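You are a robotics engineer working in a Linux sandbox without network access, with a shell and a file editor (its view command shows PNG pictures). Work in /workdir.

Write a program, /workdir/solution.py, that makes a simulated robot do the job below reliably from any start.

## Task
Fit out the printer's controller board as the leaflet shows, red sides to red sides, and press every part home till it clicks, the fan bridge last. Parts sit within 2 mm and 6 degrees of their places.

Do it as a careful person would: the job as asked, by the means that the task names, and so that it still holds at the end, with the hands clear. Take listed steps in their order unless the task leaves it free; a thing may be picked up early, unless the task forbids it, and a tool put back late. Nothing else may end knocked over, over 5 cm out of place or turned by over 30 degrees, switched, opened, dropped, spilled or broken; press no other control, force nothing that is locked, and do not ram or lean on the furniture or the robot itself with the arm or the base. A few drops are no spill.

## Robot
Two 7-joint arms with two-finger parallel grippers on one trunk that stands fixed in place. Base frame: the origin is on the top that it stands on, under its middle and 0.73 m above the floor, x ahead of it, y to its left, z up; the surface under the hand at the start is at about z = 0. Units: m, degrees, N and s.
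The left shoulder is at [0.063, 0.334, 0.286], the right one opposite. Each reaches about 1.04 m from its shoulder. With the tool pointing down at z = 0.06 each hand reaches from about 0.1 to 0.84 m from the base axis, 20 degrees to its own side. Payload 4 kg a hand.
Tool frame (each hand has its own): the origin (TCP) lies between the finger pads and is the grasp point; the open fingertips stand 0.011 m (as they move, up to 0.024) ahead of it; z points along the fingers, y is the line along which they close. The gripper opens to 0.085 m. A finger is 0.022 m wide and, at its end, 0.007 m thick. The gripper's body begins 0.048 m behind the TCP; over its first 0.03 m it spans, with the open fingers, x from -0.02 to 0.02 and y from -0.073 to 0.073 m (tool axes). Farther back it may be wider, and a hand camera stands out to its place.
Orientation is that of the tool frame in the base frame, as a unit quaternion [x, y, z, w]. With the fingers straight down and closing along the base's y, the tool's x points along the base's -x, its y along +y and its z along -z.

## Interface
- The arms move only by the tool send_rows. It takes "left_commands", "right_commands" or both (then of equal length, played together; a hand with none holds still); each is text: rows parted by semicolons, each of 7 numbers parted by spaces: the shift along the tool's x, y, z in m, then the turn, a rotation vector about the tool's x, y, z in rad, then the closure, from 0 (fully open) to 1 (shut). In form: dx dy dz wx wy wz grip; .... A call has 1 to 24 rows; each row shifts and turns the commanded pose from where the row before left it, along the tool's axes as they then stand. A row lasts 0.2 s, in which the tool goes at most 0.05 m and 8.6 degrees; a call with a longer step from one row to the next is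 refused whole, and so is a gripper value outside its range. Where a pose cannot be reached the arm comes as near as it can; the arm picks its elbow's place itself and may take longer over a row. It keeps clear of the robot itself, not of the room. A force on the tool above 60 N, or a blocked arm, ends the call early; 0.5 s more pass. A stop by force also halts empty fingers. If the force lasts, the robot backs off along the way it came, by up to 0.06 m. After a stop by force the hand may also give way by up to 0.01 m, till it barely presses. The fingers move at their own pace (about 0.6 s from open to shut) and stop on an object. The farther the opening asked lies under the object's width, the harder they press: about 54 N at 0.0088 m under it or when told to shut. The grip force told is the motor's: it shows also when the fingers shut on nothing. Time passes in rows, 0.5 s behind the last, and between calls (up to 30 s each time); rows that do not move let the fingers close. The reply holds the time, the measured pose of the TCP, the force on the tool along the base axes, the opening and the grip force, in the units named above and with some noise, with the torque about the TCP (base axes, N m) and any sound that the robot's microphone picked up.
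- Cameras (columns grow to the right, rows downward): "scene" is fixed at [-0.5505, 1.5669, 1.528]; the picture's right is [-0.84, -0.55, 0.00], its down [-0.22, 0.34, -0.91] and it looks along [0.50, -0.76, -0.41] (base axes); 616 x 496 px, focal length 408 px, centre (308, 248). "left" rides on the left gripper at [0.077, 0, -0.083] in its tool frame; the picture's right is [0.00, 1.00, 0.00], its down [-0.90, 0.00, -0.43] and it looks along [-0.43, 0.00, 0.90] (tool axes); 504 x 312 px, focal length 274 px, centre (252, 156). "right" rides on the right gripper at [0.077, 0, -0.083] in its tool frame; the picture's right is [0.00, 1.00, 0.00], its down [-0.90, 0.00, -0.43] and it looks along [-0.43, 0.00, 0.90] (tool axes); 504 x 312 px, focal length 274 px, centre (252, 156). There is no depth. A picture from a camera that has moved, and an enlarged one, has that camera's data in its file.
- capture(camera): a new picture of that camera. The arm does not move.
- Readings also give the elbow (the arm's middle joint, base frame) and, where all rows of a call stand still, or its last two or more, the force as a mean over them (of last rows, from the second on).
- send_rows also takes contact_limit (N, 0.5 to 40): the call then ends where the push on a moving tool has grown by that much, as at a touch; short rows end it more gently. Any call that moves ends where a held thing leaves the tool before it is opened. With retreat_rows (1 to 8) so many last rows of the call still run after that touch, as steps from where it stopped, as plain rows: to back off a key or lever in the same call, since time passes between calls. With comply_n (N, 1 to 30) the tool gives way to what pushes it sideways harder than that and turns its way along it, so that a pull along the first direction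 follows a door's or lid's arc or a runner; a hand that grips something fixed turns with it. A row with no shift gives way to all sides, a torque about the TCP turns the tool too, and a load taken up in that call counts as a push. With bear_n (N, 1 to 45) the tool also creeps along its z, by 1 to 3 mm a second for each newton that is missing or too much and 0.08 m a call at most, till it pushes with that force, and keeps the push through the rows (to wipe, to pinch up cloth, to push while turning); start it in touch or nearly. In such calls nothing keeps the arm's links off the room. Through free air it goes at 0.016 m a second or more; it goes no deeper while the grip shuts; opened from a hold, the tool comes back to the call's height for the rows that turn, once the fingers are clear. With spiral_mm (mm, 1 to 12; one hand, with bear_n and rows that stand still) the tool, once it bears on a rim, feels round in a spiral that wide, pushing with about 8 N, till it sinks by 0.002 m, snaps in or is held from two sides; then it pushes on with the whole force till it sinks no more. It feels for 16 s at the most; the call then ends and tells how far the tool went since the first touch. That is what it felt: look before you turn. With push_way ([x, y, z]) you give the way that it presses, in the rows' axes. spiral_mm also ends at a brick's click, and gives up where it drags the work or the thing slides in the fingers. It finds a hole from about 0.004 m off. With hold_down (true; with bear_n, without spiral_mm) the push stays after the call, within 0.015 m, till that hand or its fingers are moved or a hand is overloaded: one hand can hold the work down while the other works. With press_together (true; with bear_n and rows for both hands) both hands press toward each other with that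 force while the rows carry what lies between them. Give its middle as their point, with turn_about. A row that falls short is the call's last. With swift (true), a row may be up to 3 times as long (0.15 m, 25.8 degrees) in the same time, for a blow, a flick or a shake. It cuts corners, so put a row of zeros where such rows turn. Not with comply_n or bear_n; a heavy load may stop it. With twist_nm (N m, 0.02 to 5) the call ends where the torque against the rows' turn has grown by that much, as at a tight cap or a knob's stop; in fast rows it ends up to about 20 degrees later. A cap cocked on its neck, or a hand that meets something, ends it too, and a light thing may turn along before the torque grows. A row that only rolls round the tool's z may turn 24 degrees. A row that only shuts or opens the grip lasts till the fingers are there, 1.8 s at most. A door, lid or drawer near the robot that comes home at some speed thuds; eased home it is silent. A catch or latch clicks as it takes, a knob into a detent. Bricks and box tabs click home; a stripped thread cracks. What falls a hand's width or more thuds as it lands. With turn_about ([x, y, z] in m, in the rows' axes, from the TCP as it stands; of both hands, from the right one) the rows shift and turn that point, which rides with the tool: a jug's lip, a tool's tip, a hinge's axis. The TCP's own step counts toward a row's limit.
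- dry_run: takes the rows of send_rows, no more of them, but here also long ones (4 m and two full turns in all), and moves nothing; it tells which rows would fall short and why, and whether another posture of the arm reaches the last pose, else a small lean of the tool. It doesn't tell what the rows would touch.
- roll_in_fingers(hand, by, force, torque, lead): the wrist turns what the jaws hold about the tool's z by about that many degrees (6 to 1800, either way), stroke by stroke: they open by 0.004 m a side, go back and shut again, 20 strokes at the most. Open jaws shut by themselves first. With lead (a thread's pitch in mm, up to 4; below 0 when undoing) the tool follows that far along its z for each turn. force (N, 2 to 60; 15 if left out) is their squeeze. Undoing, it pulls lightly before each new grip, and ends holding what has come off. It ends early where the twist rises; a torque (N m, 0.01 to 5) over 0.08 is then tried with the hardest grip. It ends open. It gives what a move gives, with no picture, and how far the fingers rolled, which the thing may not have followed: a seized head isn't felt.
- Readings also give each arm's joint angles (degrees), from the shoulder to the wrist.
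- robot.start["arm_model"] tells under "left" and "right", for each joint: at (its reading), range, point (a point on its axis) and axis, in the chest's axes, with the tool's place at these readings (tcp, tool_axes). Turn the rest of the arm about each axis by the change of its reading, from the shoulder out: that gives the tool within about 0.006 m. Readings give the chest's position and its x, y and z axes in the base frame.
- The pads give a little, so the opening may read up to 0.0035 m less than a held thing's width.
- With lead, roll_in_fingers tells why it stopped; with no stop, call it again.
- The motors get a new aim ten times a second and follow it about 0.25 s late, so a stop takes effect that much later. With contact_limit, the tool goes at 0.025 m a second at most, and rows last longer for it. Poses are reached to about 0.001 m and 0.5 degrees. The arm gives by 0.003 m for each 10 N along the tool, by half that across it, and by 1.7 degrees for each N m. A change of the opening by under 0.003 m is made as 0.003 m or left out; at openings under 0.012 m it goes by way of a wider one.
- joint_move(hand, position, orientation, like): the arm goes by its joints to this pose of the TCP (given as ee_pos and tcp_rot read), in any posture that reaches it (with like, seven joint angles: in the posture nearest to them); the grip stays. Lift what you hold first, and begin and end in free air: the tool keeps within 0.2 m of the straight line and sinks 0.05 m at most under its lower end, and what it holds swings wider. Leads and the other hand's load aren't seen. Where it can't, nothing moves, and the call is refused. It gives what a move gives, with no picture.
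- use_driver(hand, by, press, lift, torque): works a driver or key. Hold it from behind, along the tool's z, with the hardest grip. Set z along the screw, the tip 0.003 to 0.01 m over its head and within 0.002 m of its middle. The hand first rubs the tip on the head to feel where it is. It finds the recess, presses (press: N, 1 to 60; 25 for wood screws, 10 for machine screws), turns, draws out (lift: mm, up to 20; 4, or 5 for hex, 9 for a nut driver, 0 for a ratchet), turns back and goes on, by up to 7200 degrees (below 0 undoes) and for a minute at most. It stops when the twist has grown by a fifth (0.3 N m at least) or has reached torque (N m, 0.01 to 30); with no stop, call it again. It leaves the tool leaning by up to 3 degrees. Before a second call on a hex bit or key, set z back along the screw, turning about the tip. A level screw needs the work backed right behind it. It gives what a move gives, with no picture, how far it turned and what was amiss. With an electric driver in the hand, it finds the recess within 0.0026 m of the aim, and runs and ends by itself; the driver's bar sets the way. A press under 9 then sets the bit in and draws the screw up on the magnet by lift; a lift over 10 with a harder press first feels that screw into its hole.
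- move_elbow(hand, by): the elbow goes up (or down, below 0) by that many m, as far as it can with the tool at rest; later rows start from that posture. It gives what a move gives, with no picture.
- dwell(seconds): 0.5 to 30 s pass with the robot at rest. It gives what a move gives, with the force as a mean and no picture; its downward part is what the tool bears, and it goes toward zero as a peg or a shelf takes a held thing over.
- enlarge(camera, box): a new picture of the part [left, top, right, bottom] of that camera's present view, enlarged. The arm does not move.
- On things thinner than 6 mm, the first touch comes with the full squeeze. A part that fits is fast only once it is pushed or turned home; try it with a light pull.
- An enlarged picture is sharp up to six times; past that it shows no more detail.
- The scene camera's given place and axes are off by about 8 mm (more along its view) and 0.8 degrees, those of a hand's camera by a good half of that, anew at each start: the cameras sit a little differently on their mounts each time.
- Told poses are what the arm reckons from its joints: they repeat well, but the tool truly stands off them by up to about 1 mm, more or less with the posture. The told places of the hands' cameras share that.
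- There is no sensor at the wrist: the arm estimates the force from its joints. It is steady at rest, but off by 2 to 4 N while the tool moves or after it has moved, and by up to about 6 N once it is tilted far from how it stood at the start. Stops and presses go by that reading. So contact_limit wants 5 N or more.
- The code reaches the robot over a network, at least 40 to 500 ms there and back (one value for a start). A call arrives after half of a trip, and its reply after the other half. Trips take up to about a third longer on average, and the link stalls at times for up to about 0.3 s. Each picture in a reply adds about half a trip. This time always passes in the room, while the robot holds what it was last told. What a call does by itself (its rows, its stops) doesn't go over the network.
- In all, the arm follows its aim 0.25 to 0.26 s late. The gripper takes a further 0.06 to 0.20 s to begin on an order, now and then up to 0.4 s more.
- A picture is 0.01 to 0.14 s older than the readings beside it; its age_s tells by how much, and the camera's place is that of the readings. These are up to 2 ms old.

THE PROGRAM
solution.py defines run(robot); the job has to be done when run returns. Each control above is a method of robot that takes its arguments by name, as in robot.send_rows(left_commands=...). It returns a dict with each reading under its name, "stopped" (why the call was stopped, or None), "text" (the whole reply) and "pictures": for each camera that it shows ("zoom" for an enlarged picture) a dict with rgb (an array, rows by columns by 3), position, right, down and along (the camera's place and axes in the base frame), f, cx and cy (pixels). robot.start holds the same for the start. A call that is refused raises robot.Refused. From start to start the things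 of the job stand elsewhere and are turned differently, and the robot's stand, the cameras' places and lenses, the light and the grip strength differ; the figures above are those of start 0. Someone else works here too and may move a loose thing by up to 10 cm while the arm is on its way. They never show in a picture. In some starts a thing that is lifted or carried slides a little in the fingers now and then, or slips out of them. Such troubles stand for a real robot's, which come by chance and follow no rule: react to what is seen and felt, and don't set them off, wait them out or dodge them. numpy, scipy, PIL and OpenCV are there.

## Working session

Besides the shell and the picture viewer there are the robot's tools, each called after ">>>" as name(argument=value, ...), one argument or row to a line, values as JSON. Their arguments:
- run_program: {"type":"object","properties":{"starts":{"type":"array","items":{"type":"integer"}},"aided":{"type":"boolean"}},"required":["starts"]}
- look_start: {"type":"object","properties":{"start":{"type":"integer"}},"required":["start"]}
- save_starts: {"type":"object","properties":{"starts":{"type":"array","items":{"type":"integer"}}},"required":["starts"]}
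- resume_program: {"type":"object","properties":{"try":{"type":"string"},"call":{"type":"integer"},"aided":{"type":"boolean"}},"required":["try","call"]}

Start 0 reads:
time_s: 0.0
left_ee_pos: [0.3864, 0.4602, 0.2991]
left_tcp_rot: [0.001, 1.0, 0.0, 0.001]
left_wrist_force: [0.0, 0.0, 0.0]
left_wrist_torque: [0.0, 0.0, 0.0]
left_opening: 0.0851
left_gripper_force: 0.0
left_joint angles: [36.7, 12.3, 71.5, 102.1, -12.2, 74.1, -142.3]
left_elbow: [0.143, 0.2811, 0.6959]
right_ee_pos: [0.3731, 0.0469, 0.3304]
right_tcp_rot: [0.0, 1.0, 0.0, 0.0]
right_wrist_force: [0.0, 0.0, 0.0]
right_wrist_torque: [0.0, 0.0, 0.0]
right_opening: 0.0851
right_gripper_force: 0.1
right_joint angles: [51.3, 24.8, 2.0, 70.3, -0.8, 84.9, 130.5]
right_elbow: [0.1752, -0.196, 0.6681]
chest position: [0.0002, -0.0002, 0.2859]
chest axes: [[1.0, -0.0004, 0.0], [0.0004, 1.0, 0.0], [0.0, 0.0, 1.0]]
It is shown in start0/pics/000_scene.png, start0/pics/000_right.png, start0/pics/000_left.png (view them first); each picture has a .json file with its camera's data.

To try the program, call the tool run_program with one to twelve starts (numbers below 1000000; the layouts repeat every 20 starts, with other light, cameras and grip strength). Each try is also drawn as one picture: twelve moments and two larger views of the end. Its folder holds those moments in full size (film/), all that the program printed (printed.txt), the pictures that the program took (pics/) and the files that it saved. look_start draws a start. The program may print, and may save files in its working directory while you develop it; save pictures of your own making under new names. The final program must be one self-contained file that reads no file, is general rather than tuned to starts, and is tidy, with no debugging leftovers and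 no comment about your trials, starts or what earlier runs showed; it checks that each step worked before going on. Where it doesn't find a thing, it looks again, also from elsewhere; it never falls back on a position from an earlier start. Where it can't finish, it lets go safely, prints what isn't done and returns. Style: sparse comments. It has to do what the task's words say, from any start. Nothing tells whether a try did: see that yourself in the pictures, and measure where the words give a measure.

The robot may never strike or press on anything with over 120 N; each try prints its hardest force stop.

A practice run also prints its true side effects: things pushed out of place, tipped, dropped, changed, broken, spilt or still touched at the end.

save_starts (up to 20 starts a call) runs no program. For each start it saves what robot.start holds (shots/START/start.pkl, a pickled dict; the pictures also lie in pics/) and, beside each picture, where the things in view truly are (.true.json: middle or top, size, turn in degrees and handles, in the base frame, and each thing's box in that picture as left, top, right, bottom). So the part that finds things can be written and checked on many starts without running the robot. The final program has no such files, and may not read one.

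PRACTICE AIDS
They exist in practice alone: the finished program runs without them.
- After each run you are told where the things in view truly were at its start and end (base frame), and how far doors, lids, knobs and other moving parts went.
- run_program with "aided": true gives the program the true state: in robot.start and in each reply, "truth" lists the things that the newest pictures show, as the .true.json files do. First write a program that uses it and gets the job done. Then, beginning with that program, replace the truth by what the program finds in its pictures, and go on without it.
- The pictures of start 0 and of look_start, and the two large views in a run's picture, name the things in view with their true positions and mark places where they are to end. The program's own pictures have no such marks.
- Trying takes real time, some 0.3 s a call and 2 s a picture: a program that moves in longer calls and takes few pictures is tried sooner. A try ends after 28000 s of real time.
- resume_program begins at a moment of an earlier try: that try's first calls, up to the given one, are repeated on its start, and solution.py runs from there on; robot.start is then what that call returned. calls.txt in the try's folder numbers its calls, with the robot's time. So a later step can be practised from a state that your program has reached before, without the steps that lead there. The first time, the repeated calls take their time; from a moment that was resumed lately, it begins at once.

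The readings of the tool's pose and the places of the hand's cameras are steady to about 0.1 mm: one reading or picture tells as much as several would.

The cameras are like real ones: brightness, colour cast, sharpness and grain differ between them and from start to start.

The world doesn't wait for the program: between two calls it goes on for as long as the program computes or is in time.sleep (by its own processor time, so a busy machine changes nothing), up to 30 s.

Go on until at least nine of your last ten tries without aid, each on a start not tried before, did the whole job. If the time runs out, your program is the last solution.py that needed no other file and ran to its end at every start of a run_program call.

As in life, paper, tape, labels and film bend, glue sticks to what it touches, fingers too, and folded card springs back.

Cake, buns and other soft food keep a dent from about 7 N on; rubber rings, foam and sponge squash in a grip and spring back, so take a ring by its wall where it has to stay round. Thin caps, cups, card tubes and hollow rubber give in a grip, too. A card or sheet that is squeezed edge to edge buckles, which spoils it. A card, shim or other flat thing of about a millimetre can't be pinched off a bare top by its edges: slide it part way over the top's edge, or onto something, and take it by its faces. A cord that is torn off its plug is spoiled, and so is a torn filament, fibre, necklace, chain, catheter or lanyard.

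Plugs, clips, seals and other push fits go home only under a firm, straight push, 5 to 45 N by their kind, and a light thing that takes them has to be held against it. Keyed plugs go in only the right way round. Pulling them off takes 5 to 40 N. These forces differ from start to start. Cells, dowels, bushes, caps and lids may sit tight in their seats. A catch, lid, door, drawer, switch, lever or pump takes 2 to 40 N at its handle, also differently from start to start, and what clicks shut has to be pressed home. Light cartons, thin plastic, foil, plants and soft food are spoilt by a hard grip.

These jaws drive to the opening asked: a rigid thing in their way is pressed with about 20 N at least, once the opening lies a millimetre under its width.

```bash
cd /workdir; ls -laR . | head -50; cat start0/pics/*.json
```

```text
.:
total 16
drwxr-xr-x  4 agent agent 4096 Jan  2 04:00 .
drwxr-xr-x 22 root  root  4096 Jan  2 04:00 ..
drwxr-xr-x  2 agent agent 4096 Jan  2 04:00 pics
drwxr-xr-x  3 agent agent 4096 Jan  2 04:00 start0

./pics:
total 8
drwxr-xr-x 2 agent agent 4096 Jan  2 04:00 .
drwxr-xr-x 4 agent agent 4096 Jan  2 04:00 ..

./start0:
total 12
drwxr-xr-x 3 agent agent 4096 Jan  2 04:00 .
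drwxr-xr-x 4 agent agent 4096 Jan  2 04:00 ..
drwxr-xr-x 2 agent agent 4096 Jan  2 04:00 pics

./start0/pics:
total 944
drwxr-xr-x 2 agent agent   4096 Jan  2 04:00 .
drwxr-xr-x 3 agent agent   4096 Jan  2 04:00 ..
-rw-r--r-- 1 agent agent    193 Jan  1  1970 000_left.json
-rw-r--r-- 1 agent agent 228983 Jan  1  1970 000_left.png
-rw-r--r-- 1 agent agent    195 Jan  1  1970 000_right.json
-rw-r--r-- 1 agent agent 210427 Jan  1  1970 000_right.png
-rw-r--r-- 1 agent agent    199 Jan  1  1970 000_scene.json
-rw-r--r-- 1 agent agent 500661 Jan  1  1970 000_scene.png
{"position": [0.3093, 0.4601, 0.3821], "right": [0.001, 1.0, 0.0003], "down": [0.9017, -0.001, 0.4325], "along": [0.4325, -0.0002, -0.9017], "f": 273.9, "cx": 252.0, "cy": 156.0, "age_s": 0.03}{"position": [0.2957, 0.0467, 0.4141], "right": [0.0002, 1.0, 0.0001], "down": [0.9023, -0.0002, 0.4312], "along": [0.4312, 0.0001, -0.9023], "f": 273.9, "cx": 252.0, "cy": 156.0, "age_s": 0.041}{"position": [-0.5505, 1.5669, 1.528], "right": [-0.8364, -0.5481, 0.0], "down": [-0.2229, 0.3401, -0.9136], "along": [0.5008, -0.7641, -0.4066], "f": 407.7, "cx": 308.0, "cy": 248.0, "age_s": 0.056}
```

View /workdir/start0/pics/000_scene.png

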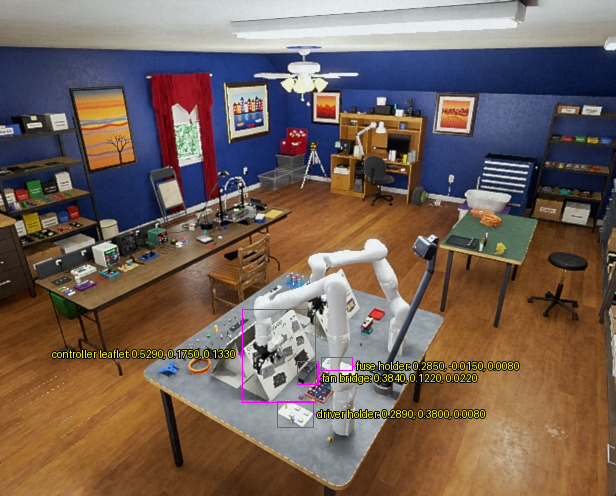

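View /workdir/start0/pics/000_right.png

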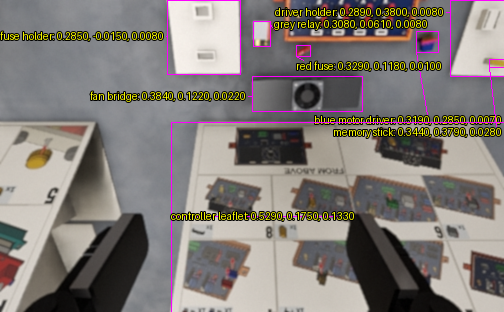

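View /workdir/start0/pics/000_left.png

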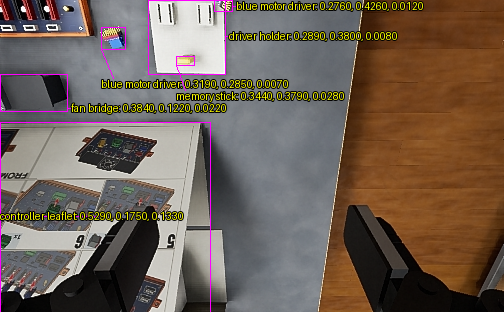

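>>> save_starts(
  starts=[0,1,2,3,4,5,6,7,8,9,10,11,12,13,14,15,16,17,18,19],
)

```text
shots/0: start.pkl, pics/000_scene.true.json, pics/000_right.true.json, pics/000_left.true.json
shots/1: start.pkl, pics/000_scene.true.json, pics/000_right.true.json, pics/000_left.true.json
shots/2: start.pkl, pics/000_scene.true.json, pics/000_right.true.json, pics/000_left.true.json
shots/3: start.pkl, pics/000_scene.true.json, pics/000_right.true.json, pics/000_left.true.json
shots/4: start.pkl, pics/000_scene.true.json, pics/000_right.true.json, pics/000_left.true.json
shots/5: start.pkl, pics/000_scene.true.json, pics/000_right.true.json, pics/000_left.true.json
shots/6: start.pkl, pics/000_scene.true.json, pics/000_right.true.json, pics/000_left.true.json
shots/7: start.pkl, pics/000_scene.true.json, pics/000_right.true.json, pics/000_left.true.json
shots/8: start.pkl, pics/000_scene.true.json, pics/000_right.true.json, pics/000_left.true.json
shots/9: start.pkl, pics/000_scene.true.json, pics/000_right.true.json, pics/000_left.true.json
shots/10: start.pkl, pics/000_scene.true.json, pics/000_right.true.json, pics/000_left.true.json
shots/11: start.pkl, pics/000_scene.true.json, pics/000_right.true.json, pics/000_left.true.json
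shots/12: start.pkl, pics/000_scene.true.json, pics/000_right.true.json, pics/000_left.true.json
shots/13: start.pkl, pics/000_scene.true.json, pics/000_right.true.json, pics/000_left.true.json
shots/14: start.pkl, pics/000_scene.true.json, pics/000_right.true.json, pics/000_left.true.json
shots/15: start.pkl, pics/000_scene.true.json, pics/000_right.true.json, pics/000_left.true.json
shots/16: start.pkl, pics/000_scene.true.json, pics/000_right.true.json, pics/000_left.true.json
shots/17: start.pkl, pics/000_scene.true.json, pics/000_right.true.json, pics/000_left.true.json
shots/18: start.pkl, pics/000_scene.true.json, pics/000_right.true.json, pics/000_left.true.json
shots/19: start.pkl, pics/000_scene.true.json, pics/000_right.true.json, pics/000_left.true.json
```

>>> look_start(
  start=1,
)

```text
time_s: 0.0
left_ee_pos: [0.4536, 0.079, 0.2955]
left_tcp_rot: [0.001, 1.0, 0.0, 0.002]
left_wrist_force: [0.0, 0.0, 0.0]
left_wrist_torque: [0.0, 0.0, 0.0]
left_opening: 0.0853
left_gripper_force: 0.0
left_joint angles: [18.7, 23.9, -21.1, 80.0, 8.7, 77.5, 140.1]
left_elbow: [0.222, 0.281, 0.6711]
right_ee_pos: [0.4523, -0.3018, 0.287]
right_tcp_rot: [0.0, 1.0, -0.001, 0.0]
right_wrist_force: [0.0, 0.0, 0.0]
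right_wrist_torque: [0.0, 0.0, 0.0]
right_opening: 0.0853
right_gripper_force: 0.1
right_joint angles: [-46.0, 39.5, -88.2, 93.8, 39.6, 86.0, 135.0]
right_elbow: [0.234, -0.5271, 0.6152]
chest position: [0.0002, -0.0, 0.2859]
chest axes: [[1.0, -0.0004, 0.0], [0.0004, 1.0, 0.0], [0.0, 0.0, 1.0]]
head pan, tilt: [-18.2, 67.3]
pictures: runs/002_start1/pics/000_scene.png, runs/002_start1/pics/000_right.png, runs/002_start1/pics/000_left.png
```

```bash
cd /workdir; ls . shots/0 shots/0/pics runs/*; for c in scene left right; do echo $c; cat shots/0/pics/000_$c.true.json; echo; done; python3 -c "
import pickle
d=pickle.load(open('shots/0/start.pkl','rb'))
for k,v in d.items():
    if k!='pictures': print(k,':',v)
for k,v in d['pictures'].items(): print(k,{a:(b if a!='rgb' else b.shape) for a,b in v.items()})
"; nproc; free -g; python3 -V; pip list 2>/dev/null
```

```text
.:
pics
runs
shots
start0

runs/002_start1:
pics

shots/0:
pics
start.pkl

shots/0/pics:
000_left.json
000_left.png
000_left.true.json
000_right.json
000_right.png
000_right.true.json
000_scene.json
000_scene.png
000_scene.true.json
scene
{"time_s": 0.0, "things": [{"name": "blue motor driver", "centre": [0.276, 0.426, 0.012], "size": [0.015, 0.02, 0.022], "yaw": -137.0, "tilt": 100, "foot_top_z": [0.002, 0.022]}, {"name": "blue motor driver", "centre": [0.319, 0.285, 0.007], "size": [0.015, 0.02, 0.022], "yaw": -169.0, "tilt": 103, "foot_top_z": [-0.003, 0.017]}, {"name": "red fuse", "centre": [0.329, 0.118, 0.01], "size": [0.019, 0.005, 0.019], "yaw": 119.0, "tilt": 180, "foot_top_z": [0.0, 0.019]}, {"name": "grey relay", "centre": [0.308, 0.061, 0.008], "size": [0.022, 0.016, 0.03], "yaw": -91.0, "tilt": 90, "foot_top_z": [0.0, 0.016]}, {"name": "memory stick", "centre": [0.344, 0.379, 0.028], "size":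 [0.016, 0.008, 0.037], "yaw": -92.0, "tilt": 0, "foot_top_z": [0.009, 0.046]}, {"name": "fan bridge", "centre": [0.384, 0.122, 0.022], "size": [0.149, 0.042, 0.043], "yaw": -88.0, "tilt": 0, "foot_top_z": [0.0, 0.043], "box": [297, 361, 318, 384]}, {"name": "controller leaflet", "centre": [0.529, 0.175, 0.133], "size": [0.42, 0.193, 0.265], "yaw": -90.0, "tilt": 0, "foot_top_z": [0.0, 0.265], "box": [242, 309, 315, 402]}, {"name": "driver holder", "centre": [0.289, 0.38, 0.008], "size": [0.092, 0.15, 0.016], "yaw": -92.0, "tilt": 0, "foot_top_z": [0.0, 0.016], "box": [277, 401, 313, 427]}, {"name": "fuse holder", "centre": [0.285, -0.015, 0.008], "size": [0.092, 0.15, 0.016], "yaw": -90.0, "tilt": 0, "foot_top_z": [0.0, 0.016], "box": [321, 357, 352, 370]}]}
left
{"time_s": 0.0, "things": [{"name": "blue motor driver", "centre": [0.276, 0.426, 0.012], "size": [0.015, 0.02, 0.022], "yaw": -137.0, "tilt": 100, "foot_top_z": [0.002, 0.022], "box": [214, 0, 232, 11]}, {"name": "blue motor driver", "centre": [0.319, 0.285, 0.007], "size": [0.015, 0.02, 0.022], "yaw": -169.0, "tilt": 103, "foot_top_z": [-0.003, 0.017], "box": [101, 27, 125, 49]}, {"name": "red fuse", "centre": [0.329, 0.118, 0.01], "size": [0.019, 0.005, 0.019], "yaw": 119.0, "tilt": 180, "foot_top_z": [0.0, 0.019]}, {"name": "grey relay", "centre": [0.308, 0.061, 0.008], "size": [0.022, 0.016, 0.03], "yaw": -91.0, "tilt": 90, "foot_top_z": [0.0, 0.016]}, {"name": "memory stick", "centre": [0.344, 0.379, 0.028], "size": [0.016, 0.008, 0.037], "yaw": -92.0, "tilt": 0, "foot_top_z": [0.009, 0.046], "box": [176, 56, 194, 65]}, {"name": "fan bridge", "centre": [0.384, 0.122, 0.022], "size": [0.149, 0.042, 0.043], "yaw": -88.0, "tilt": 0, "foot_top_z": [0.0, 0.043], "box": [0, 74, 67, 111]}, {"name": "controller leaflet",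 "centre": [0.529, 0.175, 0.133], "size": [0.42, 0.193, 0.265], "yaw": -90.0, "tilt": 0, "foot_top_z": [0.0, 0.265], "box": [0, 122, 210, 312]}, {"name": "driver holder", "centre": [0.289, 0.38, 0.008], "size": [0.092, 0.15, 0.016], "yaw": -92.0, "tilt": 0, "foot_top_z": [0.0, 0.016], "box": [148, 0, 225, 74]}, {"name": "fuse holder", "centre": [0.285, -0.015, 0.008], "size": [0.092, 0.15, 0.016], "yaw": -90.0, "tilt": 0, "foot_top_z": [0.0, 0.016]}]}
right
{"time_s": 0.0, "things": [{"name": "blue motor driver", "centre": [0.276, 0.426, 0.012], "size": [0.015, 0.02, 0.022], "yaw": -137.0, "tilt": 100, "foot_top_z": [0.002, 0.022]}, {"name": "blue motor driver", "centre": [0.319, 0.285, 0.007], "size": [0.015, 0.02, 0.022], "yaw": -169.0, "tilt": 103, "foot_top_z": [-0.003, 0.017], "box": [416, 31, 438, 52]}, {"name": "red fuse", "centre": [0.329, 0.118, 0.01], "size": [0.019, 0.005, 0.019], "yaw": 119.0, "tilt": 180, "foot_top_z": [0.0, 0.019], "box": [296, 45, 310, 56]}, {"name": "grey relay", "centre": [0.308, 0.061, 0.008], "size": [0.022, 0.016, 0.03], "yaw": -91.0, "tilt": 90, "foot_top_z": [0.0, 0.016], "box": [253, 21, 270, 46]}, {"name": "memory stick", "centre": [0.344, 0.379, 0.028], "size": [0.016, 0.008, 0.037], "yaw": -92.0, "tilt": 0, "foot_top_z": [0.009, 0.046], "box": [489, 59, 504, 67]}, {"name": "fan bridge", "centre": [0.384, 0.122, 0.022], "size": [0.149, 0.042, 0.043], "yaw": -88.0, "tilt": 0, "foot_top_z": [0.0, 0.043], "box": [252, 76, 362, 111]}, {"name": "controller leaflet", "centre": [0.529, 0.175, 0.133], "size": [0.42, 0.193, 0.265], "yaw": -90.0, "tilt": 0, "foot_top_z": [0.0, 0.265], "box": [171, 122, 504, 312]}, {"name": "driver holder", "centre": [0.289, 0.38, 0.008], "size": [0.092, 0.15, 0.016], "yaw": -92.0, "tilt": 0, "foot_top_z":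 [0.0, 0.016], "box": [450, 0, 504, 76]}, {"name": "fuse holder", "centre": [0.285, -0.015, 0.008], "size": [0.092, 0.15, 0.016], "yaw": -90.0, "tilt": 0, "foot_top_z": [0.0, 0.016], "box": [167, 0, 240, 74]}]}
stopped : None
text : time_s: 0.0
left_ee_pos: [0.3864, 0.4602, 0.2991]
left_tcp_rot: [0.001, 1.0, 0.0, 0.001]
left_wrist_force: [0.0, 0.0, 0.0]
left_wrist_torque: [0.0, 0.0, 0.0]
left_opening: 0.0851
left_gripper_force: 0.0
left_joint angles: [36.7, 12.3, 71.5, 102.1, -12.2, 74.1, -142.3]
left_elbow: [0.143, 0.2811, 0.6959]
right_ee_pos: [0.3731, 0.0469, 0.3304]
right_tcp_rot: [0.0, 1.0, 0.0, 0.0]
right_wrist_force: [0.0, 0.0, 0.0]
right_wrist_torque: [0.0, 0.0, 0.0]
right_opening: 0.0851
right_gripper_force: 0.1
right_joint angles: [51.3, 24.8, 2.0, 70.3, -0.8, 84.9, 130.5]
right_elbow: [0.1752, -0.196, 0.6681]
chest position: [0.0002, -0.0002, 0.2859]
chest axes: [[1.0, -0.0004, 0.0], [0.0004, 1.0, 0.0], [0.0, 0.0, 1.0]]
time_s : 0.0
left_ee_pos : [0.3864, 0.4602, 0.2991]
left_tcp_rot : [0.001, 1.0, 0.0, 0.001]
left_wrist_force : [0.0, 0.0, 0.0]
left_wrist_torque : [0.0, 0.0, 0.0]
left_opening : 0.0851
left_gripper_force : 0.0
left_joint angles : [36.7, 12.3, 71.5, 102.1, -12.2, 74.1, -142.3]
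left_elbow : [0.143, 0.2811, 0.6959]
right_ee_pos : [0.3731, 0.0469, 0.3304]
right_tcp_rot : [0.0, 1.0, 0.0, 0.0]
right_wrist_force : [0.0, 0.0, 0.0]
right_wrist_torque : [0.0, 0.0, 0.0]
right_opening : 0.0851
right_gripper_force : 0.1
right_joint angles : [51.3, 24.8, 2.0, 70.3, -0.8, 84.9, 130.5]
right_elbow : [0.1752, -0.196, 0.6681]
chest position : [0.0002, -0.0002, 0.2859]
chest axes : [[1.0, -0.0004, 0.0], [0.0004, 1.0, 0.0], [0.0, 0.0, 1.0]]
arm_model : {'left': {'at': [36.72, 12.32, 71.47, 102.15, -12.16, 74.12, -142.26], 'range': [[-175.0, 175.0], [-126.0, 126.0], [-175.0, 175.0], [2.0, 145.0], [-175.0, 175.0], [-117.0, 117.0], [-175.0, 175.0]], 'point': [[0.06, 0.33, -0.1283], [0.0632, 0.3343, 0.0], [0.103, 0.3126, 0.2056], [0.1425, 0.2806, 0.4098], [0.3048, 0.3981, 0.3518], [0.3855, 0.4603, 0.323], [0.3859, 0.4603, 0.1556]], 'axis': [[0.0, 0.0, -1.0], [0.5978, 0.8016, 0.0], [0.1711, -0.1276, 0.977], [-0.5526, 0.8085, 0.2024], [0.7614, 0.5885, -0.2719], [-0.6116, 0.7912, -0.0004], [0.0016, 0.0008, -1.0]], 'slides': [False, False, False, False, False, False, False], 'tcp': [0.3861, 0.4604, 0.0135], 'tool_axes': [[-1.0, 0.0006, -0.0016], [0.0006, 1.0, 0.0008], [0.0016, 0.0008, -1.0]]}, 'right': {'at': [51.32, 24.8, 1.99, 70.26, -0.85, 84.92, 130.54], 'range': [[-175.0, 175.0], [-126.0, 126.0], [-175.0, 175.0], [2.0, 145.0], [-175.0, 175.0], [-117.0, 117.0], [-175.0, 175.0]], 'point': [[0.06, -0.33, -0.1283], [0.0642, -0.3334, 0.0], [0.1243, -0.2685, 0.191], [0.1746, -0.1954, 0.3819], [0.3048, -0.0336, 0.3635], [0.3733, 0.0467, 0.3542], [0.3732, 0.0469, 0.1867]], 'axis': [[0.0, 0.0, 1.0], [-0.7806, 0.625, 0.0], [-0.2621, -0.3274, -0.9078], [-0.7605, 0.6492, -0.0146], [-0.6477, -0.7568, 0.0879], [-0.7597, 0.6503, 0.0002], [-0.0003, -0.0006, 1.0]], 'slides': [False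, False, False, False, False, False, False], 'tcp': [0.3732, 0.047, 0.0447], 'tool_axes': [[-1.0, 0.0003, -0.0003], [0.0003, 1.0, 0.0006], [0.0003, 0.0006, -1.0]]}}
scene {'position': array([-0.5505,  1.5669,  1.528 ]), 'right': array([-0.8364, -0.5481,  0.    ]), 'down': array([-0.2229,  0.3401, -0.9136]), 'along': array([ 0.5008, -0.7641, -0.4066]), 'f': 407.7, 'cx': 308.0, 'cy': 248.0, 'age_s': 0.056, 'rgb': (496, 616, 3)}
right {'position': array([0.2957, 0.0467, 0.4141]), 'right': array([2.e-04, 1.e+00, 1.e-04]), 'down': array([ 9.023e-01, -2.000e-04,  4.312e-01]), 'along': array([ 4.312e-01,  1.000e-04, -9.023e-01]), 'f': 273.9, 'cx': 252.0, 'cy': 156.0, 'age_s': 0.041, 'rgb': (312, 504, 3)}
left {'position': array([0.3093, 0.4601, 0.3821]), 'right': array([1.e-03, 1.e+00, 3.e-04]), 'down': array([ 0.9017, -0.001 ,  0.4325]), 'along': array([ 4.325e-01, -2.000e-04, -9.017e-01]), 'f': 273.9, 'cx': 252.0, 'cy': 156.0, 'age_s': 0.03, 'rgb': (312, 504, 3)}
2
               total        used        free      shared  buff/cache   available
Mem:               3           0           3           0           0           3
Swap:              0           0           0
Python 3.13.15
```

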